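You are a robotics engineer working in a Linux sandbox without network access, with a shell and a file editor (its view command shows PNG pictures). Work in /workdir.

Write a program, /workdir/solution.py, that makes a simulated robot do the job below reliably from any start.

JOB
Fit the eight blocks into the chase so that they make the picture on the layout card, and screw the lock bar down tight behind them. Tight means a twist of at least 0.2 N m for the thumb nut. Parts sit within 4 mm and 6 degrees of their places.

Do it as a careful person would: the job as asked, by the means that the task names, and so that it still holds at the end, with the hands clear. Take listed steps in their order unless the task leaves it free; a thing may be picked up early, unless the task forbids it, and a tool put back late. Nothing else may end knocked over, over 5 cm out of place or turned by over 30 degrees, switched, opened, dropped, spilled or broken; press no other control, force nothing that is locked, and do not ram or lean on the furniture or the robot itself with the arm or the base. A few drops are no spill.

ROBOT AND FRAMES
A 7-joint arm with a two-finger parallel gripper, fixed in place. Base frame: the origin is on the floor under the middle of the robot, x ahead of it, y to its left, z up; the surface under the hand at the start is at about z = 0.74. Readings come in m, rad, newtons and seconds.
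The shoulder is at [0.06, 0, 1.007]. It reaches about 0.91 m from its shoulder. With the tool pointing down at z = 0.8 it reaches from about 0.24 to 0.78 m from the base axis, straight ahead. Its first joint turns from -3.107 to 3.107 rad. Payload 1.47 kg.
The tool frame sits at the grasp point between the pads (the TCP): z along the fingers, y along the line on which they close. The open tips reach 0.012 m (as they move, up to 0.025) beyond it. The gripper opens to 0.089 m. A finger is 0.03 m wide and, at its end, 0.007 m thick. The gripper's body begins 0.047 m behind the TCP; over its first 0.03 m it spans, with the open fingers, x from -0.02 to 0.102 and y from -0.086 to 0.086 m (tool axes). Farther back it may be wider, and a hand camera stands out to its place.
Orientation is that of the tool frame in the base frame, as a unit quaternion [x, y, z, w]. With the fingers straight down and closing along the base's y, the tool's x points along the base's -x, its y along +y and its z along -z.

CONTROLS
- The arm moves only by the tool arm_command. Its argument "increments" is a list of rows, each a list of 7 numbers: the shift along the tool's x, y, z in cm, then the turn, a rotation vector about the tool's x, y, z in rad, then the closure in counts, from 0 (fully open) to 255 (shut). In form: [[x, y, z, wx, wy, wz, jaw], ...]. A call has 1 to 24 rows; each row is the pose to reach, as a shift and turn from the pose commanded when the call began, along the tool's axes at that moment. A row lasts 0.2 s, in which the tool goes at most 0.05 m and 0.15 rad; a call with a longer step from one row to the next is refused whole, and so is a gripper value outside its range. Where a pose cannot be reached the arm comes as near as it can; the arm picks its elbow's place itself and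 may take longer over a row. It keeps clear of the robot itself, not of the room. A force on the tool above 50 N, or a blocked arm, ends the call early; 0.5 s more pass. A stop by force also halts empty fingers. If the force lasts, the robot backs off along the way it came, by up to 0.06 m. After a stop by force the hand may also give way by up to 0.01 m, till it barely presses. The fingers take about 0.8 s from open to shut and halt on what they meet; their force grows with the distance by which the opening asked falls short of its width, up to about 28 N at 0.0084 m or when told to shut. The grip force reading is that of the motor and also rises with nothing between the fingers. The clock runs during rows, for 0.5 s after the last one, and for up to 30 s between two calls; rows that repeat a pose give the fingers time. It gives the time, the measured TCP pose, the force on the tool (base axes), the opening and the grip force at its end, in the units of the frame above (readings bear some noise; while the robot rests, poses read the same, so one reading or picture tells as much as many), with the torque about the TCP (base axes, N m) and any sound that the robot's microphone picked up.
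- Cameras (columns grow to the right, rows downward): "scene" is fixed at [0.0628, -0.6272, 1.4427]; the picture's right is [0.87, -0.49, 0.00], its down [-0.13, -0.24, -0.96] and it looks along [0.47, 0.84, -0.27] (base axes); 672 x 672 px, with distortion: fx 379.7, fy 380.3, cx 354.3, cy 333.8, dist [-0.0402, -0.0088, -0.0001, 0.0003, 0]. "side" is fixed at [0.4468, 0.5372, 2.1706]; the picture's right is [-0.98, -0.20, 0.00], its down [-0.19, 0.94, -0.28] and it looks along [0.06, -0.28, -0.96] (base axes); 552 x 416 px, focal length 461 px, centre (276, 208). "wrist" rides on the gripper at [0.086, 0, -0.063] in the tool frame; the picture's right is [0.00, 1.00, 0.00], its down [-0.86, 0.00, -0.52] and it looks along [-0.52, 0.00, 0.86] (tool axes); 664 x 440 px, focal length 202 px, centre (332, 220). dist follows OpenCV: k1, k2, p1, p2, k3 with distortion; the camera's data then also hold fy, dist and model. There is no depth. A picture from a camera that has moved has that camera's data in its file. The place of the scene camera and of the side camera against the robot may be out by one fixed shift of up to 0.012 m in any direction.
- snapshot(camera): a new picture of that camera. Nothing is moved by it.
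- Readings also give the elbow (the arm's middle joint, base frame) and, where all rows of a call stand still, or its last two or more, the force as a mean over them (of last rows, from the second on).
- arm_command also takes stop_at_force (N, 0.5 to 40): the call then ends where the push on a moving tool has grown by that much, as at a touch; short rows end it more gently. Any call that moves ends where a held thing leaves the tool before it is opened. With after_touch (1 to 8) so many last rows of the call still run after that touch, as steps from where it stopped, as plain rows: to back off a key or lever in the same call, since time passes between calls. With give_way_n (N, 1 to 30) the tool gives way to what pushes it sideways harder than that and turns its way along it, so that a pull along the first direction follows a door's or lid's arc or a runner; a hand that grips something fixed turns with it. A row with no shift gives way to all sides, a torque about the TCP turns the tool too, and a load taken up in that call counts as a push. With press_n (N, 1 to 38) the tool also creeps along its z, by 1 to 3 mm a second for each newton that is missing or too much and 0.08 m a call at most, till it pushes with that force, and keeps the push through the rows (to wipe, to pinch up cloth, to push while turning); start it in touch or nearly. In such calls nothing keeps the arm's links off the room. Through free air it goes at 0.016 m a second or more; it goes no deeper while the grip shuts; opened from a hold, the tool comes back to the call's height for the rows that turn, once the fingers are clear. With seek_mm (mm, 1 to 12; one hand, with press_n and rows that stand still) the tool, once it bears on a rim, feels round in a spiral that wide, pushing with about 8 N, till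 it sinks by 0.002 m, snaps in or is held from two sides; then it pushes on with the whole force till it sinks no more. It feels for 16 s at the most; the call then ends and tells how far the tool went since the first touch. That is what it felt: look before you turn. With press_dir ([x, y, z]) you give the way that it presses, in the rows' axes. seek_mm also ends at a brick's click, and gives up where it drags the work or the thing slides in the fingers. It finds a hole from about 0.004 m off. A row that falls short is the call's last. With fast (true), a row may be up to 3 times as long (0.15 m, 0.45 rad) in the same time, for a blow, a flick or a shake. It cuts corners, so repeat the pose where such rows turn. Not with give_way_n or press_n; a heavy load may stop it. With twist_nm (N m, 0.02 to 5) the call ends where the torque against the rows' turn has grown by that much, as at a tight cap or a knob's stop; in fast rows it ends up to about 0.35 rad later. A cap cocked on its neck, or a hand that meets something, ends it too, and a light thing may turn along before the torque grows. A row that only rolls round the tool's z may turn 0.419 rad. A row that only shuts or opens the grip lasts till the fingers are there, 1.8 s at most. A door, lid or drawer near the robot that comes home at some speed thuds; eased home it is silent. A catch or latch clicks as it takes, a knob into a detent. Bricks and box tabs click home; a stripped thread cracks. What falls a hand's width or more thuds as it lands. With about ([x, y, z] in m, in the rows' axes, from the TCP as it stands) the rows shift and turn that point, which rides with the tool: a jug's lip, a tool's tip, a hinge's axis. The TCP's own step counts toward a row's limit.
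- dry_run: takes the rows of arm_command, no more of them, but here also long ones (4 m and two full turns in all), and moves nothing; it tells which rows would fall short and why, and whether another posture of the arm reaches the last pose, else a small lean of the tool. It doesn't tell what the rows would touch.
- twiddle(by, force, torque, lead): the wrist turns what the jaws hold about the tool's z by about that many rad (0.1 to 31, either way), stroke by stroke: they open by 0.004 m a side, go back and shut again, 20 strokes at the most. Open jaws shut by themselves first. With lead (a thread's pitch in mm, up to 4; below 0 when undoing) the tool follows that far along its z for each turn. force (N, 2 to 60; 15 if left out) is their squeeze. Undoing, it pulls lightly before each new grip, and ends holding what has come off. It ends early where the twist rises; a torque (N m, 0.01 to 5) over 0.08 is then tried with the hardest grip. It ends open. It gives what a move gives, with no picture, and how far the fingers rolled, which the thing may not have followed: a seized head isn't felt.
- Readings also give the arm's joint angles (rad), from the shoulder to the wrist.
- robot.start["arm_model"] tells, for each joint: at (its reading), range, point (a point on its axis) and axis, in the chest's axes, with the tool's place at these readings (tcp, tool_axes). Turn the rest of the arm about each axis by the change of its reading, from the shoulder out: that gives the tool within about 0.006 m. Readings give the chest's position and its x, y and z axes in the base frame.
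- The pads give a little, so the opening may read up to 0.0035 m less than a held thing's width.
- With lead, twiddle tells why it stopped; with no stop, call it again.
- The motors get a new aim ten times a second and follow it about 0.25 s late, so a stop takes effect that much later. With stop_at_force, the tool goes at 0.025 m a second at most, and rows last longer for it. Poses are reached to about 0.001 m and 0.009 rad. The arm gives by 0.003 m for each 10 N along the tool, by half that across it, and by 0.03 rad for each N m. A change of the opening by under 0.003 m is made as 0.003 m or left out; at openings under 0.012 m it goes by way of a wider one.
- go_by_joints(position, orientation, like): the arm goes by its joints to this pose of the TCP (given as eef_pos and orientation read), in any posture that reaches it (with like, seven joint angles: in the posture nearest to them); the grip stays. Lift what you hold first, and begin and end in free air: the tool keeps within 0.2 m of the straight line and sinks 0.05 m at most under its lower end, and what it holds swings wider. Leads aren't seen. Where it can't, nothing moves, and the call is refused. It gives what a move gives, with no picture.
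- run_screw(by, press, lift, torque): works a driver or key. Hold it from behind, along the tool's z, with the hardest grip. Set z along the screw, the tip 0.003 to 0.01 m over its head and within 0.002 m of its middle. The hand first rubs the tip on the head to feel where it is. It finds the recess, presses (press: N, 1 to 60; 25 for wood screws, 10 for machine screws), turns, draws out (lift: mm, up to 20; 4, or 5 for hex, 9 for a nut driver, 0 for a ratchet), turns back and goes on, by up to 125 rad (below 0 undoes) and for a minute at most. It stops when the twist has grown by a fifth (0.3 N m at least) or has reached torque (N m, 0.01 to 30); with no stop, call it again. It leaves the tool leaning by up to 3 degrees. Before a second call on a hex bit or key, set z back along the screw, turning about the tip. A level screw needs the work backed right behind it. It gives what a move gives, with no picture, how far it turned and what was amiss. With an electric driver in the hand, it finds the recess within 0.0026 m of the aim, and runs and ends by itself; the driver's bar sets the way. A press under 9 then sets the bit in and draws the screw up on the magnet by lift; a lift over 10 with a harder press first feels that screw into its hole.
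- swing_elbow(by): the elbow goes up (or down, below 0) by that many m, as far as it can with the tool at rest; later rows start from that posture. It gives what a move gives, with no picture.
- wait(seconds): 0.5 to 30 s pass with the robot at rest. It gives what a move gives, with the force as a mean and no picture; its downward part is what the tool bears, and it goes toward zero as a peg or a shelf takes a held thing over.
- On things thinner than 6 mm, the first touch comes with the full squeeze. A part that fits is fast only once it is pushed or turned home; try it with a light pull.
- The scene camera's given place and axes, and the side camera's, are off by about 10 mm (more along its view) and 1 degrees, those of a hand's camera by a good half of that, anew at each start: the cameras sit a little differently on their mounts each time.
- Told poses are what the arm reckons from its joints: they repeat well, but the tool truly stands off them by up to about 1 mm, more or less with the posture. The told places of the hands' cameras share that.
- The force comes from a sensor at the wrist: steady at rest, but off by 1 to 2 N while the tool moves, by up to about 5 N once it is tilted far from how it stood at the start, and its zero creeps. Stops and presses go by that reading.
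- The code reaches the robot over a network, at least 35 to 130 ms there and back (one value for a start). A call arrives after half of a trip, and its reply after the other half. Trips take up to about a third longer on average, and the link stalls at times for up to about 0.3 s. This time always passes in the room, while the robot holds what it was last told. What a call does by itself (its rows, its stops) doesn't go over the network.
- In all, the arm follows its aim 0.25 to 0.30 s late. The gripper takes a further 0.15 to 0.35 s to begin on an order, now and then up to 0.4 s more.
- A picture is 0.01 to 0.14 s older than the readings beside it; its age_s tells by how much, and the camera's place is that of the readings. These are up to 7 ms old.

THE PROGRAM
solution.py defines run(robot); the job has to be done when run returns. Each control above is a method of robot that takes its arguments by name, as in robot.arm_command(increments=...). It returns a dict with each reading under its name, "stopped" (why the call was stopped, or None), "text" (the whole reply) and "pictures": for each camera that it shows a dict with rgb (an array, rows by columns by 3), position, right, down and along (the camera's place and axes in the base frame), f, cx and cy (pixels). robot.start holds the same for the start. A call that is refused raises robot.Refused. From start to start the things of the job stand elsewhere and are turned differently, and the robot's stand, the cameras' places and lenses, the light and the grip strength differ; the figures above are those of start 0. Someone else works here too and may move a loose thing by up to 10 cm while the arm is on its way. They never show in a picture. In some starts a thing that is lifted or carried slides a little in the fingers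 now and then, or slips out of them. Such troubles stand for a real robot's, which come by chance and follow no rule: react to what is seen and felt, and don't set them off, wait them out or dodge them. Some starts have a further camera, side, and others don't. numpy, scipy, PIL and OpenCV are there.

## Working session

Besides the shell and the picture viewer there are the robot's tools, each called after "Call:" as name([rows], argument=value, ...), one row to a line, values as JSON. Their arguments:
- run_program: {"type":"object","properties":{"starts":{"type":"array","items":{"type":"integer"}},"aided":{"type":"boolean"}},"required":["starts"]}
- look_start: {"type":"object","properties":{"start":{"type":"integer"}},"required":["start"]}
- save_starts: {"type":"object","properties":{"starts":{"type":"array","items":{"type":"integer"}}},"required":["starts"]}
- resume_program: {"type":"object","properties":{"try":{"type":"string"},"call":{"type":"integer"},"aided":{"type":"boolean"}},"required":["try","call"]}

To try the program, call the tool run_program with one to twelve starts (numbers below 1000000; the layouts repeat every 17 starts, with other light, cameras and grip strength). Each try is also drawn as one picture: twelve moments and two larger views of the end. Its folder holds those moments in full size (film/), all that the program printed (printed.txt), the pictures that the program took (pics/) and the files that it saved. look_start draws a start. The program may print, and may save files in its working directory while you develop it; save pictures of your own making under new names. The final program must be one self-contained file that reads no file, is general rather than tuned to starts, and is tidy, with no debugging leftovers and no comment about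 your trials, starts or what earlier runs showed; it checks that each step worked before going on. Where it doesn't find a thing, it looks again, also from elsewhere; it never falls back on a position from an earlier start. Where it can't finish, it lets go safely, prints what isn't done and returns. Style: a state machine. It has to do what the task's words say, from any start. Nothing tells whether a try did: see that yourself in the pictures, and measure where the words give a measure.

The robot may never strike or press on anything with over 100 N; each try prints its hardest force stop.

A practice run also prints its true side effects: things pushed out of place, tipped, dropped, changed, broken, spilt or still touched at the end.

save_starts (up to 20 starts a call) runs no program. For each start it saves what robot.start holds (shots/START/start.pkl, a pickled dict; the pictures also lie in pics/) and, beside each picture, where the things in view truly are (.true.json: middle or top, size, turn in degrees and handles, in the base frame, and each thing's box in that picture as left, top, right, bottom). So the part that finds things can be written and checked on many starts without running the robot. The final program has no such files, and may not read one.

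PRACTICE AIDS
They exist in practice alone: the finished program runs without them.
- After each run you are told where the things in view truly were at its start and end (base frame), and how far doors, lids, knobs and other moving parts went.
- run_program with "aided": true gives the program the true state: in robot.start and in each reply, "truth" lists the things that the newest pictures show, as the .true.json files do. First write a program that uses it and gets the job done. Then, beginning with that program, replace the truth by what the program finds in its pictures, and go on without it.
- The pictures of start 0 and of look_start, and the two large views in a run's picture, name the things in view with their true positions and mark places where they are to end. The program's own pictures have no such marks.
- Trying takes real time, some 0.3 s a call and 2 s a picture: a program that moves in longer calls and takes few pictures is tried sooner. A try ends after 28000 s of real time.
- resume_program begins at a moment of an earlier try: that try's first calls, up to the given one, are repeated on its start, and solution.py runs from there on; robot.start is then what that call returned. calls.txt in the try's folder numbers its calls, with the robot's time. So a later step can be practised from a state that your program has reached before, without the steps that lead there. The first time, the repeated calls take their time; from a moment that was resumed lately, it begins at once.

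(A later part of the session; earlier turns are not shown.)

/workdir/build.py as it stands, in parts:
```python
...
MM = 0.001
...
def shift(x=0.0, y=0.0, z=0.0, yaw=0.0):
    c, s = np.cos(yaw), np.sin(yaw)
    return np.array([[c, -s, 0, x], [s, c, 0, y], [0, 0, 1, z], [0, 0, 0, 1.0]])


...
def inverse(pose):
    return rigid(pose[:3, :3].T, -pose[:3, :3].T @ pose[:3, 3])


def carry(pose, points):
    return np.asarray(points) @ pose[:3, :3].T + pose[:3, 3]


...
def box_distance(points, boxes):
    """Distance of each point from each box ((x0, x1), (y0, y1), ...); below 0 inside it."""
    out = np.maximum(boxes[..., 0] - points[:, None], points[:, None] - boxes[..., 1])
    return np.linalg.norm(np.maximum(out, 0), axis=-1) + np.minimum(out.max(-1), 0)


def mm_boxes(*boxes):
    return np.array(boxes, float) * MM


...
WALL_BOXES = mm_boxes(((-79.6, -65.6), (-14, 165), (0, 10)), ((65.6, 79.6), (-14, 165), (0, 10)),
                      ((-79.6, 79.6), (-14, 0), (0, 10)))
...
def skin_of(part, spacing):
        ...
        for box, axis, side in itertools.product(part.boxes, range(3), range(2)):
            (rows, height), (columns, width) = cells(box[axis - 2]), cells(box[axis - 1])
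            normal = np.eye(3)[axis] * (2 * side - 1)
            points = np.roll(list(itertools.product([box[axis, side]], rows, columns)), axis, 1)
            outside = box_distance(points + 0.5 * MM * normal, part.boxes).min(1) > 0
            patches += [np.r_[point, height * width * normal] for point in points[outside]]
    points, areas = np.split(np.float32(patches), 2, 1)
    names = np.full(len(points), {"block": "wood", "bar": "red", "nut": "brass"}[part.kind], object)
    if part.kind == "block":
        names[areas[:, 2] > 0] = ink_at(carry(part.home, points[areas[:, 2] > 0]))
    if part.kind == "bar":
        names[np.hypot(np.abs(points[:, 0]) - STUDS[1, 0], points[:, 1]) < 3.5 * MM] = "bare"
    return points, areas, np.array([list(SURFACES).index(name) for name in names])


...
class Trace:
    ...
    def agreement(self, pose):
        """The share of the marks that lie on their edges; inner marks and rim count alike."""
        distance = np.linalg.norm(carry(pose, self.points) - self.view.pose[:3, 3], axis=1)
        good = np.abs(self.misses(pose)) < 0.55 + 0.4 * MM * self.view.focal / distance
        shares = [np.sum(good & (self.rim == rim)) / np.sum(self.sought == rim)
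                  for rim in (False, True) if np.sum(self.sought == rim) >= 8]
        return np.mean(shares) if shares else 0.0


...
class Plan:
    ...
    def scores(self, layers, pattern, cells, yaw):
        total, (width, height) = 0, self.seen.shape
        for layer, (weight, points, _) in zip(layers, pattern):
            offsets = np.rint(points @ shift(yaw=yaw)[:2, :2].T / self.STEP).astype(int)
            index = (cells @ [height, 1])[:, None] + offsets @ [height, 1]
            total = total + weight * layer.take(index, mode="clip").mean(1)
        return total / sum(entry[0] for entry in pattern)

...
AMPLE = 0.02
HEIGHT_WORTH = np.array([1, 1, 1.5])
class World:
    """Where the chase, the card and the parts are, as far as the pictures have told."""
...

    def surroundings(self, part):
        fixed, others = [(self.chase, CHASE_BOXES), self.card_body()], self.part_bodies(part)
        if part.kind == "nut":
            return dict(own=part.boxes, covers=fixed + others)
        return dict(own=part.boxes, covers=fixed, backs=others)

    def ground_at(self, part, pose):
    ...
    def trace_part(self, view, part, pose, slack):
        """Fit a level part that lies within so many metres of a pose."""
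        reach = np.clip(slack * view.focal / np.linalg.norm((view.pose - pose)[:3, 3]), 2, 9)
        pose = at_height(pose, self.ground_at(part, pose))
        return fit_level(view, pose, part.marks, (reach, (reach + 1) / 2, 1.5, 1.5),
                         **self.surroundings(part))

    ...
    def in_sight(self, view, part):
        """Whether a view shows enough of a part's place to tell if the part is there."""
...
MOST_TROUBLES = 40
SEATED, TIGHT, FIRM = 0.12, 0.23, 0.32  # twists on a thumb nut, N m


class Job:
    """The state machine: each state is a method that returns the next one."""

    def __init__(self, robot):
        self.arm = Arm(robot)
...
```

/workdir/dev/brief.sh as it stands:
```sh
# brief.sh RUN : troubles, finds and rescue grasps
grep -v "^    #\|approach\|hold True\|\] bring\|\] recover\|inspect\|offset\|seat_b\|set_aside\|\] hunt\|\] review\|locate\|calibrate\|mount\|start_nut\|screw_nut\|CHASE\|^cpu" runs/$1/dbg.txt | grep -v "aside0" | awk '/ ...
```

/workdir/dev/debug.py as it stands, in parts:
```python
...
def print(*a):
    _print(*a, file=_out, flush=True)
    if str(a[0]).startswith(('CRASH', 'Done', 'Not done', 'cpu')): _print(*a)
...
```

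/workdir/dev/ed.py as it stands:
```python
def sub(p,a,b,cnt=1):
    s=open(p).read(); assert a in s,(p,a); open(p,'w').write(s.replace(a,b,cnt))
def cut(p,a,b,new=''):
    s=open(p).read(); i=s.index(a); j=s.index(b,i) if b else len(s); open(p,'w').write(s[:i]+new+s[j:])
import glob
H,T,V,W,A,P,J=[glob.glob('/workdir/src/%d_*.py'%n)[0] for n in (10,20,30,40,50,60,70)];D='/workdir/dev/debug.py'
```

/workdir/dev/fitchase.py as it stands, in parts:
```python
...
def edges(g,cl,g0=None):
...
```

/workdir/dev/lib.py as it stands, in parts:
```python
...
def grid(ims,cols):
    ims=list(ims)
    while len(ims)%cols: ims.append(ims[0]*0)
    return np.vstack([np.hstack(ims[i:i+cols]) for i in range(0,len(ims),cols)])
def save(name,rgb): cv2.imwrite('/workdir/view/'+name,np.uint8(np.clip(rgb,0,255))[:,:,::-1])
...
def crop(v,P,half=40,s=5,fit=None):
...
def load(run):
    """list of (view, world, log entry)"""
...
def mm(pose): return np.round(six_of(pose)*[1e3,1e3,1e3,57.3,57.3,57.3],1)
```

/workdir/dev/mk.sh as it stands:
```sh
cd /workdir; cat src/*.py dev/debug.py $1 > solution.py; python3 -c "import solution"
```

```bash
cd /workdir && cat src/*.py > /tmp/s.py && awk 'length>100{print FILENAME":"FNR": "$0}' src/*.py; python3 -m pyflakes /tmp/s.py 2>&1 | head; python3 - <<'EOF'
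import ast,re,collections
s=open('/tmp/s.py').read();t=ast.parse(s)
names=collections.Counter(re.findall(r'[A-Za-z_]\w*',s))
d=set()
for n in ast.walk(t):
    if isinstance(n,(ast.FunctionDef,ast.ClassDef)): d.add(n.name)
    if isinstance(n,ast.Name) and isinstance(n.ctx,ast.Store): d.add(n.id)
    if isinstance(n,ast.Attribute) and isinstance(n.ctx,ast.Store): d.add(n.attr)
print([n for n in d if names[n]<2])
# unused locals / attributes
loads={n.attr for n in ast.walk(t) if isinstance(n,ast.Attribute) and isinstance(n.ctx,ast.Load)}
print({n.attr for n in ast.walk(t) if isinstance(n,ast.Attribute) and isinstance(n.ctx,ast.Store)}-loads)
for f in ast.walk(t):
    if isinstance(f,ast.FunctionDef):
        st={n.id for n in ast.walk(f) if isinstance(n,ast.Name) and isinstance(n.ctx,ast.Store)}|{a.arg for a in f.args.args}
        ld={n.id for n in ast.walk(f) if isinstance(n,ast.Name) and isinstance(n.ctx,ast.Load)}
        if st-ld-{'_','self'}: print(f.name,st-ld-{'_','self'})
EOF
grep -n "Trouble\|v1[3-9]\]" runs/021_start6/dbg.txt | head -8; grep -n -B3 -A3 "has been moved" runs/021_start5/dbg.txt | cut -c1-160; cat dev/lib.py; cat dev/t8.py
```

```text
src/20_things.py:463:     closings = [shift(yaw=yaw) for yaw in np.radians(range(0, 180, 20 if part.kind == "nut" else 90))]
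src/40_world.py:213:                 near = (local > boxes[..., 0].min(0) - AMPLE) & (local < boxes[..., 1].max(0) + AMPLE)
src/70_job.py:122:         for point, yaw, lean in (((0, 0.03, 0.09), np.pi / 2, -0.45), ((0, 0.04, 0.05), np.pi / 2, 0),
src/70_job.py:290:                     for x in (0, -4 * MM, 4 * MM) for z in (0, 5 * MM) for swing in (0, -0.15, 0.15)]
python3.13: No module named pyflakes
[]
set()
scores {'width'}
7:[70s #53 v13] bring short block  
9:[78s #58 v14] seat_block short block  q [ 0.7  0.2  0.2  2.2 -0.1  0.7 -1.4]
16:[91s #68 v14] inspect short block  
17:Trouble: the short block is not where it was put
18:[96s #76 v15] recover short block  
19:[99s #78 v15] hunt short block  
21:[119s #95 v19] review small square block  
27:Trouble: the small square block slipped out of the fingers
87-[321s #253 v41] approach large square block  
88-[328s #256 v42] grasp large square block w52 back0 aside0 tumbled0 [ 0.  17.1 35. ] y[ 1. -0.  0.] lean -0 tilt 0 q [ 0.5  0.6  0.4  1.8 -0.3  0.9 -0.9]
89-    #258 arm_ [-393.9 -114.6   25.1    0.1   -0.1 -164.9] F[-0.4 -0.1 -0.2] gap 65.5 
90:Trouble: the large square block has been moved
91-[333s #260 v43] recover large square block  
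92-[337s #262 v43] hunt large square block  
93-    tumble large square block share 0.90 tilt 1 [473.2 399.8 750.9] true [473. 400. 752.] 0 chase [-292.5   35.8   -9.6]
import glob,pickle,sys,os,time
exec(compile(''.join(open(f).read() for f in sorted(glob.glob('/workdir/src/*.py'))),'/workdir/build.py','exec'))
open('/workdir/build.py','w').write(''.join(open(f).read() for f in sorted(glob.glob('/workdir/src/*.py'))))
np.set_printoptions(suppress=True,linewidth=180,precision=3)
def old_views(run,eye):
    L=pickle.load(open(f'/workdir/runs/{run}/log.pkl','rb'));out=[]
    for l in L:
        v=View(l['pic'],rigid(l['R'],l['p']),l['gap'],eye);v.tag=l['tag'];v.truth=l['truth'];v.q=l['q'];out.append(v)
    return out
def eye1():
    e=Eye();g=pickle.load(open('/workdir/dev/g1.pkl','rb'));e.mount=nudge([g['c%d'%i] for i in range(6)]);return e
def grid(ims,cols):
    ims=list(ims)
    while len(ims)%cols: ims.append(ims[0]*0)
    return np.vstack([np.hstack(ims[i:i+cols]) for i in range(0,len(ims),cols)])
def save(name,rgb): cv2.imwrite('/workdir/view/'+name,np.uint8(np.clip(rgb,0,255))[:,:,::-1])
def truth_pose(t):
    p=shift(*t['centre'][:2],t['foot_top_z'][0],np.radians(t['yaw']))
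    return p@shift(0,0.005) if t['name']=='lock bar' else p
def all_truth(V):
    T={}
    for v in V:
        for t in v.truth: T[(t['name'],round(t['centre'][0],2),round(t['centre'][1],2))]=t
    return list(T.values())
RUNS=[os.path.basename(r) for r in sorted(glob.glob('/workdir/runs/00[78]_*'))]
def crop(v,P,half=40,s=5,fit=None):
    c=np.round(v.project(np.array([P]))[0]);M=np.float32([[s,0,-(c[0]-half)*s],[0,s,-(c[1]-half)*s]])
    im=cv2.warpAffine(v.raw,M,(2*half*s,2*half*s),flags=cv2.INTER_CUBIC)
    if fit is not None and len(fit.trace.points):
        t=fit.trace;m=t.misses(fit.pose)
        for u,p,mm in zip(t.pixels,v.project(carry(fit.pose,t.points)),m):
            cv2.circle(im,tuple(np.int32((u-c+half)*s)),1,(0,255,0) if abs(mm)<.8 else (255,0,0),-1)
            if abs(mm)>=.8: cv2.circle(im,tuple(np.int32((p-c+half)*s)),1,(255,255,255),-1)
        cv2.putText(im,f'{fit.agreement:.2f}',(4,16),0,.6,(255,255,255),2)
    return im
def load(run):
    """list of (view, world, log entry)"""
    out=[]
    for l in pickle.load(open(f'/workdir/runs/{run}/log.pkl','rb')):
        w=World.__new__(World);w.__dict__.update(_W.__dict__);w.eye=Eye();w.parts=[replace(p,pose=a,fitted=b) for p,(a,b) in zip(_W.parts,l['poses'])]
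        w.eye.mount,w.eye.gains,w.chase,w.card,w.table=l['mount'],l['gains'],l['chase'],l['card'],l['table']
        w.table_plan=l.get('plan') or (out[-1].w.table_plan if out else None)
        pic=dict(l['pic'])
        if pic['rgb'].ndim==1: pic['rgb']=cv2.imdecode(pic['rgb'],1)
        v=View(pic,rigid(l['R'],l['p']),l['gap'],w.eye);v.tag=l['tag'];v.truth=l['truth'];v.l=l;v.w=w
        v.part=next((p for p in w.parts if p.name==l['part']),None);out.append(v)
    return out
_W=World()
def mm(pose): return np.round(six_of(pose)*[1e3,1e3,1e3,57.3,57.3,57.3],1)
from lib import *
def draw(v,p,pose,half=60,s=4):
    c0=carry(pose,p.corners.mean(0));im=crop(v,c0,half,s);c=np.round(v.project(c0[None])[0])
    pts=p.corners if p.kind=='nut' else np.vstack([body_points(p.boxes,.002),p.marks['point'][~p.marks['rim']]])
    for u in v.project(carry(pose,pts)): cv2.circle(im,tuple(np.int32((u-c+half)*s)),1,(255,255,255),-1)
    return im
if __name__=='__main__':
  ims=[]
  for run,name in (('016_start27','long block'),('016_start26','corner block')):
    V=load(run)
    i=[k for k,v in enumerate(V) if v.tag=='survey'][0]-1
    w=V[i].w;p=V[i].part;p.pose=None
    for v in V: v.eye=w.eye
    w.table_plan=Plan(V[:5],w.chase[:2,3],.65,w.table)
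    t=time.time();C=[Clues(v,w) for v in V[i:i+3]];print(time.time()-t)
    S,g=likely_spots(w,C[:1],V[i].tool[:2,3],.15);m=S[g.argmax()];print(m,g.max(),time.time()-t)
    pose,sh=Tumble(w,p,C,m[:2]).solve();print(carry(pose,p.corners.mean(0)),np.degrees(tilt_of(pose)),sh,time.time()-t)
    ims+=[draw(v,p,pose) for v in V[i:i+3]]+[cv2.resize(np.dstack([C[0].gains.max(-1)*255]*3),(480,480))]
  save('a.png',grid(ims,4))
```

```bash
cd /workdir/dev && cat > t20.py <<'EOF'
from lib import *
V=load(sys.argv[1]);ims=[]
for i in map(int,sys.argv[2:]):
    v=V[i];w=v.w;p=v.part
    print(i,v.tag,p.name,'in sight',w.in_sight(v,p))
    for s in (1.5,4):
        f=w.trace_part(v,p,p.pose,s*MM);print(f.agreement,mm(inverse(w.chase@p.home)@f.pose),len(f.trace.points),(f.trace.sought==True).sum(),(f.trace.sought==False).sum())
    ims.append(crop(v,carry(p.pose,[0,0,.02]),55,5,f))
save('a.png',grid(ims,len(ims)))
EOF
python3 t20.py 021_start6 14
```

```text
14 inspect short block in sight True
0.7916666666666667 [-0.5  0.3  0.2  0.   0.  -0. ] 115 24 91
0.7708333333333333 [-0.5  0.3  0.2  0.   0.  -0. ] 115 24 91
```

View /workdir/view/a.png

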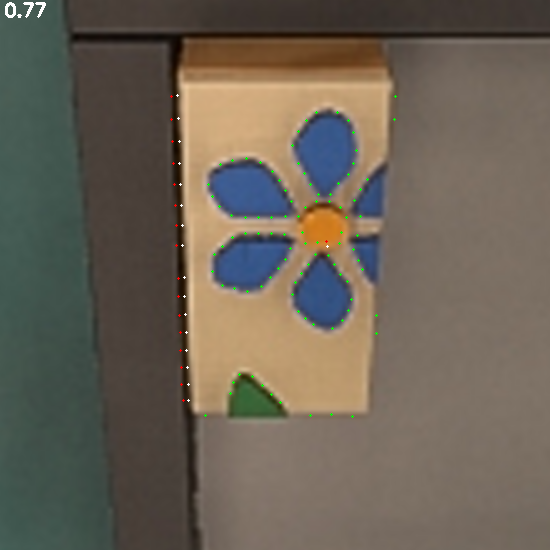

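```bash
cd /workdir/dev && cat > t21.py <<'EOF'
from lib import *
import lib
old=World.surroundings
def new(self,part):
    d=old(self,part);d['covers']=d['covers']+[(self.chase,WALL_BOXES+np.array([[-2,2],[-2,2],[0,0]])*MM)];return d
R=[]
for run in sorted(glob.glob('../runs/021_*')):
    V=load(os.path.basename(run))
    for i,v in enumerate(V):
        if v.tag in('inspect','review'):
            for p in v.w.parts[:9]:
                if (p.fitted or p is v.part) and p.pose is not None and v.w.in_sight(v,p):
                    a=[]
                    for f in (old,new):
                        World.surroundings=f;a.append(max(v.w.trace_part(v,p,p.pose,s*MM).agreement for s in (1.5,4)))
                    R.append((*a,run[-6:],i,v.tag,p.name,p is v.part))
A=np.array([r[:2] for r in R]);print(len(A),np.percentile(A,[0,1,3,10,50],axis=0).T)
for r in sorted(R,key=lambda r:min(r[:2]))[:14]: print(np.round(r[:2],2),*r[2:])
EOF
python3 t21.py
```

```text
560 [[0.457 0.553 0.708 0.813 0.949]
 [0.457 0.553 0.708 0.813 0.949]]
[0.46 0.46] start7 51 inspect zigzag block False
[0.46 0.46] start6 73 inspect zigzag block False
[0.47 0.47] start9 54 inspect zigzag block False
[0.49 0.49] start5 59 inspect short block False
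[0.52 0.52] start0 52 inspect short block False
[0.55 0.55] start7 53 review corner block False
[0.55 0.55] start0 52 inspect zigzag block False
[0.58 0.58] start0 55 inspect corner block False
[0.59 0.59] start7 53 review branch block False
[0.59 0.59] start7 45 inspect branch block False
[0.59 0.59] start5 59 inspect zigzag block False
[0.59 0.59] start2 59 inspect large square block False
[0.6 0.6] start4 50 inspect short block False
[0.61 0.61] start7 52 review short block False
```

```bash
cd /workdir/dev && cat >> t21.py <<'EOF'
print('--')
for r in R:
    if abs(r[0]-r[1])>.02 or (r[-1] and r[1]<.85): print(np.round(r[:2],2),*r[2:])
ims=[]
for run,i,n in (('start7',51,5),('start5',59,0),('start7',53,2),('start7',53,4),('start2',59,6),('start7',52,0)):
    v=load('021_'+run)[i];p=v.w.parts[n];f=v.w.trace_part(v,p,p.pose,1.5*MM);ims.append(crop(v,carry(p.pose,[0,0,.02]),90,2,f))
save('a.png',grid(ims,3))
EOF
python3 t21.py | sed -n '/--/,$p'
```

```text
--
[0.79 0.79] start0 30 inspect long block True
[0.8 0.8] start0 31 inspect long block True
[0.77 0.77] start0 46 inspect large square block True
[0.8 0.8] start0 52 inspect hook block True
[0.82 0.82] start2 20 inspect small square block True
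[0.79 0.79] start6 14 inspect short block True
[0.82 0.82] start6 43 inspect long block True
[0.85 0.85] start7 45 inspect large square block True
[0.96 0.92] start7 53 review zigzag block False
```

View /workdir/view/a.png

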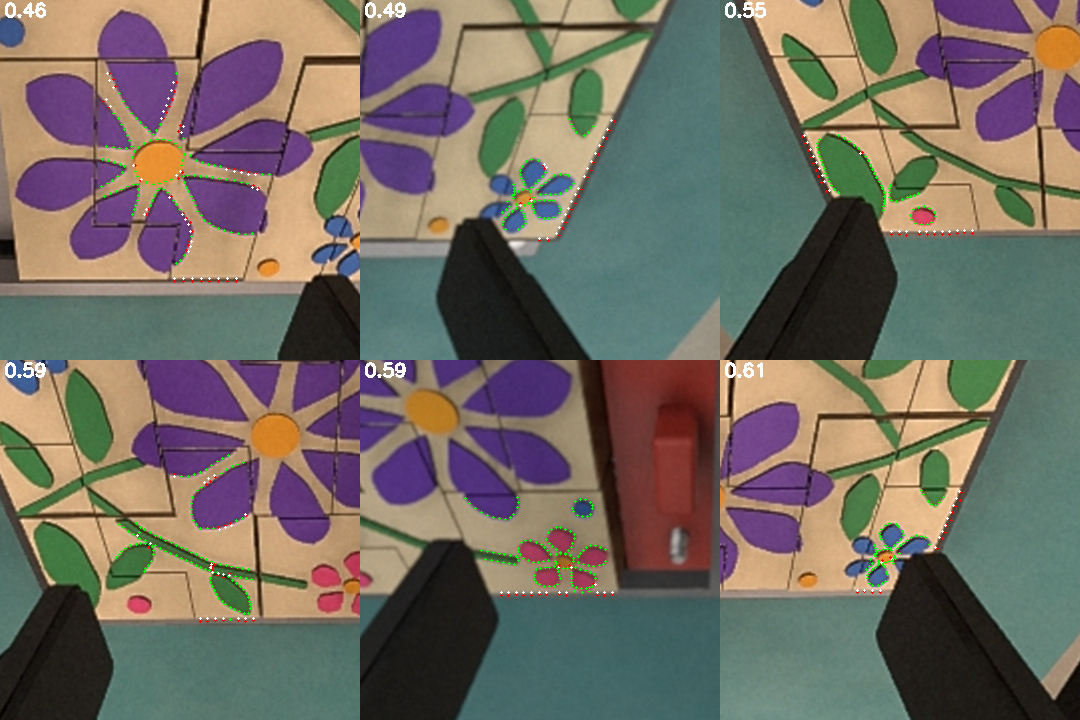

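```bash
cd /workdir/dev && sed -i "s/    d=old(self,part);d\['covers'\].*/    d=old(self,part)\n    if part.kind=='block': d['backs']=d['backs']+[(self.chase,WALL_BOXES+np.array([[-1,1],[-1,1],[0,11]])*MM)]\n    return d/; s/if abs(r\[0\]-r\[1\])>.02 or/if r[1]<r[0]-.05 or/" t21.py && python3 t21.py
```

```text
560 [[0.457 0.553 0.708 0.813 0.949]
 [0.5   0.853 0.865 0.903 0.971]]
[0.46 0.91] start7 51 inspect zigzag block False
[0.46 0.93] start6 73 inspect zigzag block False
[0.47 0.94] start9 54 inspect zigzag block False
[0.49 1.  ] start5 59 inspect short block False
[0.74 0.5 ] start5 66 inspect hook block False
[0.52 0.99] start0 52 inspect short block False
[0.55 1.  ] start7 53 review corner block False
[0.55 0.93] start0 52 inspect zigzag block False
[0.58 0.97] start0 55 inspect corner block False
[0.59 0.93] start7 53 review branch block False
[0.59 0.93] start7 45 inspect branch block False
[0.59 0.93] start5 59 inspect zigzag block False
[0.59 0.99] start2 59 inspect large square block False
[0.6  0.99] start4 50 inspect short block False
--
[0.95 0.9 ] start0 52 inspect branch block False
[0.93 0.85] start2 52 inspect large square block False
[0.94 0.88] start2 53 inspect branch block False
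[0.87 0.79] start4 24 inspect short block False
[0.95 0.89] start4 50 inspect branch block False
[0.93 0.87] start5 25 inspect short block False
[0.94 0.89] start5 59 inspect branch block False
[0.74 0.5 ] start5 66 inspect hook block False
[0.95 0.9 ] start7 51 inspect branch block False
[0.94 0.88] start7 58 inspect corner block False
[0.95 0.9 ] start8 56 inspect branch block False
[0.98 0.93] start9 29 inspect corner block False
[0.96 0.9 ] start9 54 inspect corner block False
[0.96 0.91] start9 54 inspect branch block False
[0.93 0.87] start9 56 review large square block False
```

```bash
cd /workdir/dev && cat > e42.py <<'EOF'
from ed import *
sub(W,"""    def surroundings(self, part):
        fixed, others""","""    def surroundings(self, part):
        \"\"\"What may hide a part's edges. To a block, a wall counts as a neighbour of its height.\"\"\"
        fixed, others""")
sub(W,"""        return dict(own=part.boxes, covers=fixed, backs=others)
""","""        if part.kind == "block":
            others.append((self.chase, WALL_BOXES + mm_boxes(((-1, 1), (-1, 1), (0, 11)))))
        return dict(own=part.boxes, covers=fixed, backs=others)
""")
sub(T,"""    closings = [shift(yaw=yaw) for yaw in np.radians(range(0, 180, 20 if part.kind == "nut" else 90))]
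""","""    step = 20 if part.kind == "nut" else 90
    closings = [shift(yaw=yaw) for yaw in np.radians(range(0, 180, step))]
""")
sub(W,"""                near = (local > boxes[..., 0].min(0) - AMPLE) & (local < boxes[..., 1].max(0) + AMPLE)
                least = box_distance(local[near.all(1)] * HEIGHT_WORTH,
""","""                low, high = boxes[..., 0].min(0) - AMPLE, boxes[..., 1].max(0) + AMPLE
                least = box_distance(local[((low < local) & (local < high)).all(1)] * HEIGHT_WORTH,
""")
sub(J,"""        for point, yaw, lean in (((0, 0.03, 0.09), np.pi / 2, -0.45), ((0, 0.04, 0.05), np.pi / 2, 0),
                                 ((-0.01, 0.07, 0.05), 0, 0), ((0.05, 0.07, 0.07), 0, -0.45),
                                 ((0.01, 0.07, 0.05), np.pi, 0),
                                 ((-0.05, 0.07, 0.07), np.pi, -0.45)):
""","""        for point, yaw, lean in CALIBRATION_VIEWS:
""")
sub(J,"""SEATED, TIGHT, FIRM = 0.12, 0.23, 0.32  # twists on a thumb nut, N m
""","""SEATED, TIGHT, FIRM = 0.12, 0.23, 0.32  # twists on a thumb nut, N m

# Place of the finger tips in the chase frame, yaw and lean of the hand.
CALIBRATION_VIEWS = (((0, 0.03, 0.09), np.pi / 2, -0.45), ((0, 0.04, 0.05), np.pi / 2, 0),
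                     ((-0.01, 0.07, 0.05), 0, 0), ((0.05, 0.07, 0.07), 0, -0.45),
                     ((0.01, 0.07, 0.05), np.pi, 0), ((-0.05, 0.07, 0.07), np.pi, -0.45))
""")
sub(J,"""                    for x in (0, -4 * MM, 4 * MM) for z in (0, 5 * MM) for swing in (0, -0.15, 0.15)]
""","""                    for x in (0, -4 * MM, 4 * MM) for z in (0, 5 * MM)
                    for swing in (0, -0.15, 0.15)]
""")
sub(V,"total, (width, height) = 0, self.seen.shape","total, height = 0, self.seen.shape[1]")
EOF
python3 e42.py && cd .. && sh dev/mk.sh && awk 'length>100{print FILENAME":"FNR": "$0}' src/*.py; cat > dev/sum.sh <<'EOF'
cd /workdir
for r in runs/$1_*; do echo "== $r  pushes $(grep -c '\] push_home' $r/dbg.txt) asides $(grep -c '\] set_aside' $r/dbg.txt)"; sh dev/brief.sh $(basename $r) 110 | grep -v "push_home\|finish\|^Done\|tumbled0"; done; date
EOF
```

```text
(no output)
```

Call:
run_program(starts=[10,11,12,13,14,15,16,35,37], aided=true)

```text
start 10: the program ran to its end; ended at 1019 s after 759 calls; force stops 0; side effects: none; picture: runs/022_start10/film.png
truly, at the start (base frame, m): hook block middle [0.389, -0.254, 0.752], turned 126.0 degrees; large square block middle [0.25, 0.27, 0.752], turned 17.0 degrees; zigzag block middle [0.547, -0.13, 0.752], turned 34.0 degrees; branch block middle [0.302, 0.187, 0.752], turned -105.0 degrees; long block middle [0.498, 0.301, 0.752], turned -157.0 degrees; corner block middle [0.48, 0.207, 0.752], turned 77.0 degrees; short block middle [0.311, -0.119, 0.752], turned 173.0 degrees; small square block middle [0.483, -0.201, 0.752], turned 62.0 degrees; lock bar middle [0.552, -0.337, 0.757], turned 15.0 degrees; thumb nut middle [0.622, 0.329, 0.751], turned 87.0 degrees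; thumb nut middle [0.436, 0.435, 0.751], turned 94.0 degrees; layout card middle [0.743, 0.075, 0.873], turned -88.0 degrees
truly, at the end (base frame, m): hook block middle [0.458, 0.061, 0.762], turned -76.0 degrees; large square block middle [0.474, -0.002, 0.762], turned -76.0 degrees; zigzag block middle [0.433, 0.055, 0.762], turned -76.0 degrees; branch block middle [0.42, -0.002, 0.762], turned -76.0 degrees; long block middle [0.395, 0.047, 0.762], turned -76.0 degrees; corner block middle [0.399, -0.02, 0.762], turned -76.0 degrees; short block middle [0.367, 0.054, 0.762], turned -76.0 degrees; small square block middle [0.377, 0.015, 0.762], turned -76.0 degrees; lock bar middle [0.509, 0.046, 0.767], turned -76.0 degrees; thumb nut middle [0.502, 0.091, 0.773], turned -15.0 degrees; thumb nut middle [0.523, 0.005, 0.773], turned -41.0 degrees; layout card middle [0.743, 0.075, 0.873], turned -88.0 degrees
Done: the forme is locked up.
cpu 28 views 67

start 11: the program ran to its end; ended at 1030 s after 810 calls; force stops 0; side effects: none; picture: runs/022_start11/film.png
truly, at the start (base frame, m): hook block middle [0.427, -0.164, 0.752], turned 168.0 degrees; large square block middle [0.391, 0.429, 0.752], turned -3.0 degrees; zigzag block middle [0.654, 0.003, 0.752], turned -24.0 degrees; branch block middle [0.335, 0.269, 0.752], turned -67.0 degrees; long block middle [0.491, 0.441, 0.752], turned 57.0 degrees; corner block middle [0.533, 0.353, 0.752], turned 114.0 degrees; short block middle [0.519, -0.023, 0.752], turned 25.0 degrees; small square block middle [0.599, -0.164, 0.752], turned 24.0 degrees; lock bar middle [0.604, -0.338, 0.757], turned -152.0 degrees; thumb nut middle [0.367, 0.083, 0.751], turned 28.0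 degrees; thumb nut middle [0.304, 0.378, 0.751], turned -103.0 degrees
truly, at the end (base frame, m): hook block middle [0.509, 0.166, 0.762], turned -79.0 degrees; large square block middle [0.522, 0.102, 0.762], turned -80.0 degrees; zigzag block middle [0.484, 0.161, 0.762], turned -79.0 degrees; branch block middle [0.468, 0.105, 0.762], turned -79.0 degrees; long block middle [0.445, 0.155, 0.762], turned -79.0 degrees; corner block middle [0.445, 0.088, 0.762], turned -79.0 degrees; short block middle [0.418, 0.163, 0.762], turned -79.0 degrees; small square block middle [0.425, 0.125, 0.762], turned -79.0 degrees; lock bar middle [0.559, 0.15, 0.767], turned -79.0 degrees; thumb nut middle [0.571, 0.107, 0.773], turned -67.0 degrees; thumb nut middle [0.555, 0.193, 0.773], turned 119.0 degrees; layout card middle [0.718, 0.293, 0.873], turned -81.0 degrees
Done: the forme is locked up.
cpu 27 views 67

start 12: the program ran to its end; ended at 1208 s after 915 calls; force stops 0; side effects: none; picture: runs/022_start12/film.png
truly, at the start (base frame, m): hook block middle [0.579, -0.031, 0.752], turned -49.0 degrees; large square block middle [0.199, 0.398, 0.752], turned 58.0 degrees; zigzag block middle [0.647, 0.195, 0.752], turned 57.0 degrees; branch block middle [0.247, 0.289, 0.752], turned -55.0 degrees; long block middle [0.324, 0.47, 0.752], turned -146.0 degrees; corner block middle [0.329, 0.376, 0.752], turned 134.0 degrees; short block middle [0.533, 0.092, 0.752], turned -133.0 degrees; small square block middle [0.693, 0.113, 0.752], turned -149.0 degrees; lock bar middle [0.674, -0.188, 0.757], turned -154.0 degrees; thumb nut middle [0.385, 0.154, 0.751], turned 35.0 degrees; thumb nut middle [0.481, 0.358, 0.751], turned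 -16.0 degrees
truly, at the end (base frame, m): hook block middle [0.485, 0.244, 0.762], turned -51.0 degrees; large square block middle [0.527, 0.194, 0.762], turned -50.0 degrees; zigzag block middle [0.465, 0.228, 0.762], turned -51.0 degrees; branch block middle [0.479, 0.171, 0.762], turned -50.0 degrees; long block middle [0.435, 0.204, 0.762], turned -51.0 degrees; corner block middle [0.467, 0.145, 0.762], turned -50.0 degrees; short block middle [0.407, 0.198, 0.762], turned -51.0 degrees; small square block middle [0.432, 0.167, 0.762], turned -51.0 degrees; lock bar middle [0.537, 0.254, 0.767], turned -51.0 degrees; thumb nut middle [0.568, 0.222, 0.773], turned -57.0 degrees; thumb nut middle [0.512, 0.29, 0.773], turned -171.0 degrees; layout card middle [0.719, 0.465, 0.873], turned -58.0 degrees
Done: the forme is locked up.
cpu 51 views 94

start 13: the program ran to its end; ended at 1027 s after 747 calls; force stops 0; side effects: none; picture: runs/022_start13/film.png
truly, at the start (base frame, m): hook block middle [0.542, 0.182, 0.752], turned -125.0 degrees; large square block middle [0.082, 0.551, 0.752], turned 27.0 degrees; zigzag block middle [0.523, 0.428, 0.752], turned 31.0 degrees; branch block middle [0.227, 0.453, 0.752], turned 170.0 degrees; long block middle [0.197, 0.696, 0.752], turned -61.0 degrees; corner block middle [0.338, 0.7, 0.752], turned 128.0 degrees; short block middle [0.428, 0.295, 0.752], turned -167.0 degrees; small square block middle [0.611, 0.311, 0.752], turned 27.0 degrees; lock bar middle [0.681, 0.163, 0.757], turned 17.0 degrees; thumb nut middle [0.023, 0.733, 0.751], turned -169.0 degrees; thumb nut middle [0.275, 0.751, 0.751], turned -122.0 degrees
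truly, at the end (base frame, m): hook block middle [0.376, 0.524, 0.762], turned -42.0 degrees; large square block middle [0.424, 0.481, 0.762], turned -42.0 degrees; zigzag block middle [0.359, 0.505, 0.762], turned -42.0 degrees; branch block middle [0.38, 0.451, 0.762], turned -42.0 degrees; long block middle [0.332, 0.477, 0.762], turned -42.0 degrees; corner block middle [0.373, 0.424, 0.762], turned -42.0 degrees; short block middle [0.305, 0.467, 0.762], turned -42.0 degrees; small square block middle [0.334, 0.44, 0.762], turned -42.0 degrees; lock bar middle [0.426, 0.541, 0.767], turned -42.0 degrees; thumb nut middle [0.396, 0.574, 0.773], turned 64.0 degrees; thumb nut middle [0.461, 0.515, 0.773], turned 118.0 degrees; layout card middle [0.636, 0.69, 0.873], turned -39.0 degrees
Done: the forme is locked up.
cpu 33 views 78

start 14: the program ran to its end; ended at 981 s after 717 calls; force stops 0; side effects: none; picture: runs/022_start14/film.png
truly, at the start (base frame, m): hook block middle [0.573, 0.023, 0.752], turned 128.0 degrees; large square block middle [0.245, 0.479, 0.752], turned 165.0 degrees; zigzag block middle [0.639, 0.172, 0.752], turned 99.0 degrees; branch block middle [0.3, 0.391, 0.752], turned -75.0 degrees; long block middle [0.456, 0.555, 0.752], turned -113.0 degrees; corner block middle [0.398, 0.424, 0.752], turned 161.0 degrees; short block middle [0.408, 0.147, 0.752], turned -109.0 degrees; small square block middle [0.716, 0.234, 0.752], turned -1.0 degrees; lock bar middle [0.708, 0.02, 0.757], turned 37.0 degrees; thumb nut middle [0.525, 0.489, 0.751], turned 110.0 degrees; thumb nut middle [0.28, 0.676, 0.751], turned 136.0 degrees
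truly, at the end (base frame, m): hook block middle [0.512, 0.331, 0.762], turned -56.0 degrees; large square block middle [0.55, 0.278, 0.762], turned -55.0 degrees; zigzag block middle [0.491, 0.317, 0.762], turned -56.0 degrees; branch block middle [0.5, 0.26, 0.762], turned -55.0 degrees; long block middle [0.459, 0.296, 0.762], turned -56.0 degrees; corner block middle [0.486, 0.235, 0.762], turned -55.0 degrees; short block middle [0.43, 0.292, 0.762], turned -56.0 degrees; small square block middle [0.452, 0.261, 0.762], turned -56.0 degrees; lock bar middle [0.565, 0.336, 0.767], turned -55.0 degrees; thumb nut middle [0.544, 0.375, 0.773], turned 12.0 degrees; thumb nut middle [0.593, 0.302, 0.773], turned 5.0 degrees; layout card middle [0.714, 0.574, 0.873], turned -43.0 degrees
Done: the forme is locked up.
cpu 35 views 77

start 15: the program ran to its end; ended at 1071 s after 802 calls; force stops 0; side effects: none; picture: runs/022_start15/film.png
truly, at the start (base frame, m): hook block middle [0.526, 0.086, 0.752], turned 110.0 degrees; large square block middle [0.068, 0.478, 0.752], turned 36.0 degrees; zigzag block middle [0.538, 0.307, 0.752], turned -142.0 degrees; branch block middle [0.147, 0.378, 0.752], turned -65.0 degrees; long block middle [0.222, 0.609, 0.752], turned -138.0 degrees; corner block middle [0.26, 0.5, 0.752], turned -81.0 degrees; short block middle [0.419, 0.193, 0.752], turned -120.0 degrees; small square block middle [0.542, 0.206, 0.752], turned 49.0 degrees; lock bar middle [0.733, 0.213, 0.757], turned 55.0 degrees; thumb nut middle [-0.027, 0.57, 0.751], turned 144.0 degrees; thumb nut middle [0.241, 0.302, 0.751], turned -46.0 degrees; layout card middle [0.542, 0.561, 0.873], turned -28.0 degrees
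truly, at the end (base frame, m): hook block middle [0.368, 0.402, 0.762], turned -40.0 degrees; large square block middle [0.419, 0.362, 0.762], turned -40.0 degrees; zigzag block middle [0.351, 0.382, 0.762], turned -40.0 degrees; branch block middle [0.375, 0.329, 0.762], turned -39.0 degrees; long block middle [0.326, 0.353, 0.762], turned -40.0 degrees; corner block middle [0.369, 0.301, 0.762], turned -39.0 degrees; short block middle [0.3, 0.342, 0.762], turned -40.0 degrees; small square block middle [0.329, 0.317, 0.762], turned -40.0 degrees; lock bar middle [0.417, 0.421, 0.767], turned -40.0 degrees; thumb nut middle [0.453, 0.396, 0.773], turned -3.0 degrees; thumb nut middle [0.385, 0.453, 0.773], turned -139.0 degrees; layout card middle [0.542, 0.561, 0.873], turned -28.0 degrees
Done: the forme is locked up.
cpu 28 views 66

start 16: the program ran to its end; ended at 1265 s after 959 calls; force stops 0; side effects: none; picture: runs/022_start16/film.png
truly, at the start (base frame, m): hook block middle [0.526, 0.082, 0.752], turned 120.0 degrees; large square block middle [0.12, 0.481, 0.752], turned 56.0 degrees; zigzag block middle [0.525, 0.245, 0.752], turned 86.0 degrees; branch block middle [0.187, 0.369, 0.752], turned -2.0 degrees; long block middle [0.138, 0.591, 0.752], turned -101.0 degrees; corner block middle [0.278, 0.449, 0.752], turned -58.0 degrees; short block middle [0.439, 0.196, 0.752], turned -115.0 degrees; small square block middle [0.466, 0.139, 0.752], turned 68.0 degrees; lock bar middle [0.778, 0.115, 0.757], turned 159.0 degrees; thumb nut middle [0.005, 0.715, 0.751], turned -119.0 degrees; thumb nut middle [0.23, 0.645, 0.751], turned -119.0 degrees; layout card middle [0.508, 0.509, 0.873], turned -38.0 degrees
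truly, at the end (base frame, m): hook block middle [0.374, 0.387, 0.762], turned -38.0 degrees; large square block middle [0.425, 0.347, 0.762], turned -38.0 degrees; zigzag block middle [0.358, 0.367, 0.762], turned -38.0 degrees; branch block middle [0.383, 0.315, 0.762], turned -38.0 degrees; long block middle [0.333, 0.337, 0.762], turned -38.0 degrees; corner block middle [0.377, 0.287, 0.762], turned -38.0 degrees; short block middle [0.307, 0.325, 0.762], turned -38.0 degrees; small square block middle [0.338, 0.301, 0.762], turned -38.0 degrees; lock bar middle [0.422, 0.408, 0.767], turned -38.0 degrees; thumb nut middle [0.39, 0.438, 0.773], turned 104.0 degrees; thumb nut middle [0.46, 0.383, 0.773], turned -174.0 degrees; layout card middle [0.508, 0.509, 0.873], turned -38.0 degrees
Done: the forme is locked up.
cpu 47 views 102

start 35: the program ran to its end; ended at 1097 s after 941 calls; force stops 0; side effects: none; picture: runs/022_start35/film.png
truly, at the start (base frame, m): hook block middle [0.398, -0.296, 0.752], turned 63.0 degrees; large square block middle [0.311, 0.391, 0.752], turned 50.0 degrees; zigzag block middle [0.509, -0.122, 0.752], turned -30.0 degrees; branch block middle [0.29, 0.179, 0.752], turned -107.0 degrees; long block middle [0.431, 0.35, 0.752], turned -164.0 degrees; corner block middle [0.425, 0.246, 0.752], turned 12.0 degrees; short block middle [0.407, -0.167, 0.752], turned 172.0 degrees; small square block middle [0.592, -0.233, 0.752], turned 138.0 degrees; lock bar middle [0.53, -0.41, 0.757], turned 139.0 degrees; thumb nut middle [0.354, 0.487, 0.751], turned 145.0 degrees; thumb nut middle [0.532, 0.48, 0.751], turned 77.0 degrees; layout card middle [0.75, 0.082, 0.873], turned -106.0 degrees
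truly, at the end (base frame, m): hook block middle [0.457, 0.086, 0.762], turned -86.0 degrees; large square block middle [0.462, 0.021, 0.762], turned -86.0 degrees; zigzag block middle [0.431, 0.084, 0.762], turned -86.0 degrees; branch block middle [0.41, 0.03, 0.762], turned -85.0 degrees; long block middle [0.393, 0.082, 0.762], turned -86.0 degrees; corner block middle [0.385, 0.015, 0.762], turned -86.0 degrees; short block middle [0.366, 0.093, 0.762], turned -86.0 degrees; small square block middle [0.369, 0.054, 0.762], turned -86.0 degrees; lock bar middle [0.505, 0.064, 0.767], turned -86.0 degrees; thumb nut middle [0.512, 0.02, 0.773], turned -1.0 degrees; thumb nut middle [0.506, 0.108, 0.773], turned -47.0 degrees; layout card middle [0.75, 0.082, 0.873], turned -106.0 degrees
Done: the forme is locked up.
cpu 30 views 68

start 37: the program ran to its end; ended at 1141 s after 893 calls; force stops 0; side effects: none; picture: runs/022_start37/film.png
truly, at the start (base frame, m): hook block middle [0.458, 0.152, 0.752], turned 10.0 degrees; large square block middle [-0.031, 0.513, 0.752], turned 64.0 degrees; zigzag block middle [0.482, 0.41, 0.752], turned 24.0 degrees; branch block middle [0.162, 0.419, 0.752], turned -126.0 degrees; long block middle [0.084, 0.586, 0.752], turned -86.0 degrees; corner block middle [0.106, 0.479, 0.752], turned 111.0 degrees; short block middle [0.298, 0.209, 0.752], turned -135.0 degrees; small square block middle [0.357, 0.189, 0.752], turned 3.0 degrees; lock bar middle [0.674, 0.109, 0.757], turned 174.0 degrees; thumb nut middle [0.17, 0.664, 0.751], turned 139.0 degrees; thumb nut middle [-0.006, 0.627, 0.751], turned 1.0 degrees
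truly, at the end (base frame, m): hook block middle [0.309, 0.418, 0.762], turned -44.0 degrees; large square block middle [0.356, 0.374, 0.762], turned -44.0 degrees; zigzag block middle [0.291, 0.4, 0.762], turned -44.0 degrees; branch block middle [0.31, 0.346, 0.762], turned -44.0 degrees; long block middle [0.263, 0.374, 0.762], turned -44.0 degrees; corner block middle [0.301, 0.318, 0.762], turned -44.0 degrees; short block middle [0.235, 0.365, 0.762], turned -44.0 degrees; small square block middle [0.264, 0.337, 0.762], turned -44.0 degrees; lock bar middle [0.358, 0.434, 0.767], turned -44.0 degrees; thumb nut middle [0.393, 0.406, 0.773], turned 12.0 degrees; thumb nut middle [0.33, 0.468, 0.773], turned -130.0 degrees; layout card middle [0.584, 0.549, 0.873], turned -42.0 degrees
Done: the forme is locked up.
cpu 29 views 68
```

```bash
sh /workdir/dev/sum.sh 022
```

```text
== runs/022_start10  pushes 3 asides 0
== runs/022_start11  pushes 2 asides 0
== runs/022_start12  pushes 4 asides 1
[51s #45 v11] survey short 
Trouble: the long slipped out of the fingers
 tumble long share 0.65 tilt 1 [340 451 751] true [341 450 752.] 0 @[-277 122 -9]
Trouble: the long slipped out of the fingers
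 tumble long share 0.64 tilt 1 [341 452 751] true [342 452 752.] 0 @[-277 124 -9]
== runs/022_start13  pushes 2 asides 3
== runs/022_start14  pushes 3 asides 1
[36s #27 v10] survey short 
Trouble: the zigzag is not where it was put
 tumble zigzag share 0.47 tilt 1 [490 317 762] true [491 317 762.] 0 @[-26 77 0]
== runs/022_start15  pushes 1 asides 0
== runs/022_start16  pushes 2 asides 3
Trouble: the large square slipped out of the fingers
 tumble large square share 0.79 tilt 1 [249 454 752 ] true [250 454 752.] 0 @[-164 77 -9]
Trouble: the hook slipped out of the fingers
 tumble hook share 0.60 tilt 0 [488 172 751] true [489 171 752.] 0 @[198 4 -9]
Trouble: the right slipped out of the fingers
 tumble right share 0.82 tilt 73 [264 663 752] true [265 664 751.] 70 @[-274 244 -1]
[938s #729 v91] grasp right w25 tumbled1 [-15 0 30] y[ 0 -1 0.] lean -75 tilt 4
 tumble right share 0.60 tilt 95 [200 599 754 ] true [200 598 753.] 90 @[-281 161 4]
[993s #767 v97] grasp right w25 tumbled1 [ -3 -20 29] y[ 1 -0 0 ] lean -60 tilt 35
== runs/022_start35  pushes 2 asides 0
[59s #61 v9] survey short 
== runs/022_start37  pushes 2 asides 0
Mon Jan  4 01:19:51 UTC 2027
```

```bash
cd /workdir/dev && i=$(grep -B1 "not where" ../runs/022_start14/dbg.txt | head -1 | sed 's/.* v\([0-9]*\)\].*/\1/'); grep -B10 "not where" ../runs/022_start14/dbg.txt | cut -c1-130; python3 t20.py 022_start14 $i
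```

```text
    #229 arm_ [ 0.3 18.6  2.3 -0.   0.  -0.1] F[-0.2  0.   0.3] gap 51.6 
    #230 arm_ [-1.4 18.2  2.5 -0.  -0.2 -0.2] F[ 3.  -0.1  0.5] gap 51.6 
    #234 arm_ [-0.3 19.4 -0.3  0.1  0.1 -0.1] F[-0.1 -0.7  2.6] gap 51.6 
[299s #236 v41] inspect zigzag block  
    offset [ 0.4 18.5 -0.2  0.   0.   0.1]
[302s #239 v42] push_home zigzag block  
    #243 arm_ [ 3.7 60.4 29.2 -0.1 -0.1 -0.2] F[0.  0.  0.4] gap 0.0 
    #244 arm_ [ 3.2 37.8 31.1  0.4 -0.2 -0.2] F[0.2 1.1 0.4] gap 0.0 TOUCH
    #248 arm_ [ 4.1 40.3 28.9  0.3 -0.3 -0.2] F[-0.1  0.3  0.3] gap 0.0 
[318s #250 v42] inspect zigzag block  
Trouble: the zigzag block is not where it was put
42 inspect zigzag block in sight True
0.6591951095262354 [ 0.4 -0.7 -0.1  0.   0.  -0.2] 161 13 151
0.6625063678043811 [ 0.4 -0.7 -0.1  0.   0.  -0.1] 161 13 151
```

View /workdir/view/a.png

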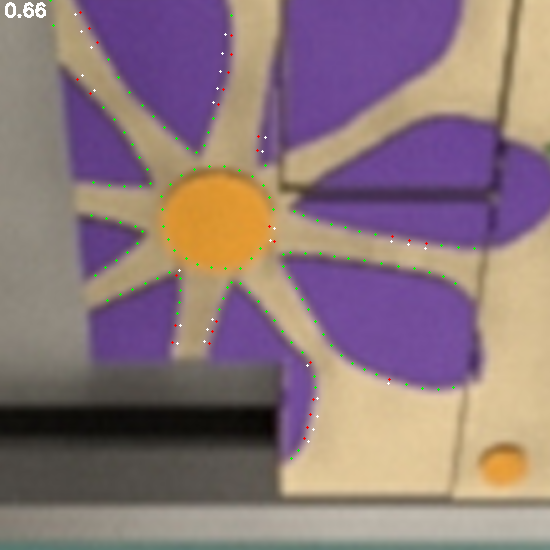

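```bash
cd /workdir/dev && cat > e43.py <<'EOF'
from ed import *
sub(V,"""        shares = [np.sum(good & (self.rim == rim)) / np.sum(self.sought == rim)
                  for rim in (False, True) if np.sum(self.sought == rim) >= 8]
""","""        enough = max(8, len(self.sought) / 8)
        shares = [np.sum(good & (self.rim == rim)) / np.sum(self.sought == rim)
                  for rim in (False, True) if np.sum(self.sought == rim) >= enough]
""")
EOF
python3 e43.py && cd .. && sh dev/mk.sh; grep -B3 -A3 "survey" runs/022_start12/dbg.txt runs/022_start14/dbg.txt runs/022_start35/dbg.txt -h | cut -c1-200
```

```text
[0s #0 v0] locate   
[24s #22 v5] calibrate   
    mount [ 0.9  5.3 -1.   0.  -0.2 -0.1] table 0.7404 card [-61.9 327.9 -10.   -0.    0.   -8.9] missing ['short block']
[51s #45 v11] survey short block  
[59s #47 v12] approach short block  
[66s #50 v13] grasp short block w26 back0 aside0 tumbled0 [-0.9  0.  37.5] y[0. 1. 0.] lean -0 tilt 0 q [-0.5  0.3  0.7  2.2 -0.3  0.7 -0.4]
    #52 arm_ [161.6  30.   27.9  -0.1   0.1  97.5] F[ 0.1 -0.1  0.2] gap 39.5 
--
[0s #0 v0] locate   
[16s #12 v4] calibrate   
    mount [-1.6  2.2  4.9 -0.8  0.1 -0.1] table 0.7409 card [-88.9 312.2 -10.   -0.    0.   14.5] missing ['short block', 'branch block', 'hook block']
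[36s #27 v10] survey short block  
[43s #29 v11] approach short block  
[50s #32 v12] grasp short block w26 back0 aside0 tumbled0 [-0.9  0.  37.5] y[0. 1. 0.] lean -0 tilt 0 q [-0.3 -0.1  0.7  2.6  0.1  0.6 -0.9]
    #34 arm_ [ 106.2 -101.3   26.8   -0.3   -0.1  127.3] F[ 0.1  0.2 -0.2] gap 39.6 
--
[0s #0 v0] locate   
[24s #25 v4] calibrate   
    mount [ 5.1  3.3 -2.1  0.  -0.  -0.5] table 0.7411 card [-34.  304.7 -10.   -0.    0.  -19.8] missing ['short block', 'long block']
[59s #61 v9] survey short block  
[69s #68 v10] approach short block  
[80s #76 v11] grasp short block w26 back0 aside0 tumbled0 [-0.9  0.  37.5] y[0. 1. 0.] lean -0 tilt 0 q [-0.7 -0.   0.3  2.5  0.   0.6 -0.3]
    #78 arm_ [260.9  21.8  27.5   0.1  -0.1  77.7] F[ 0.2 -0.  -0.1] gap 39.2 
```

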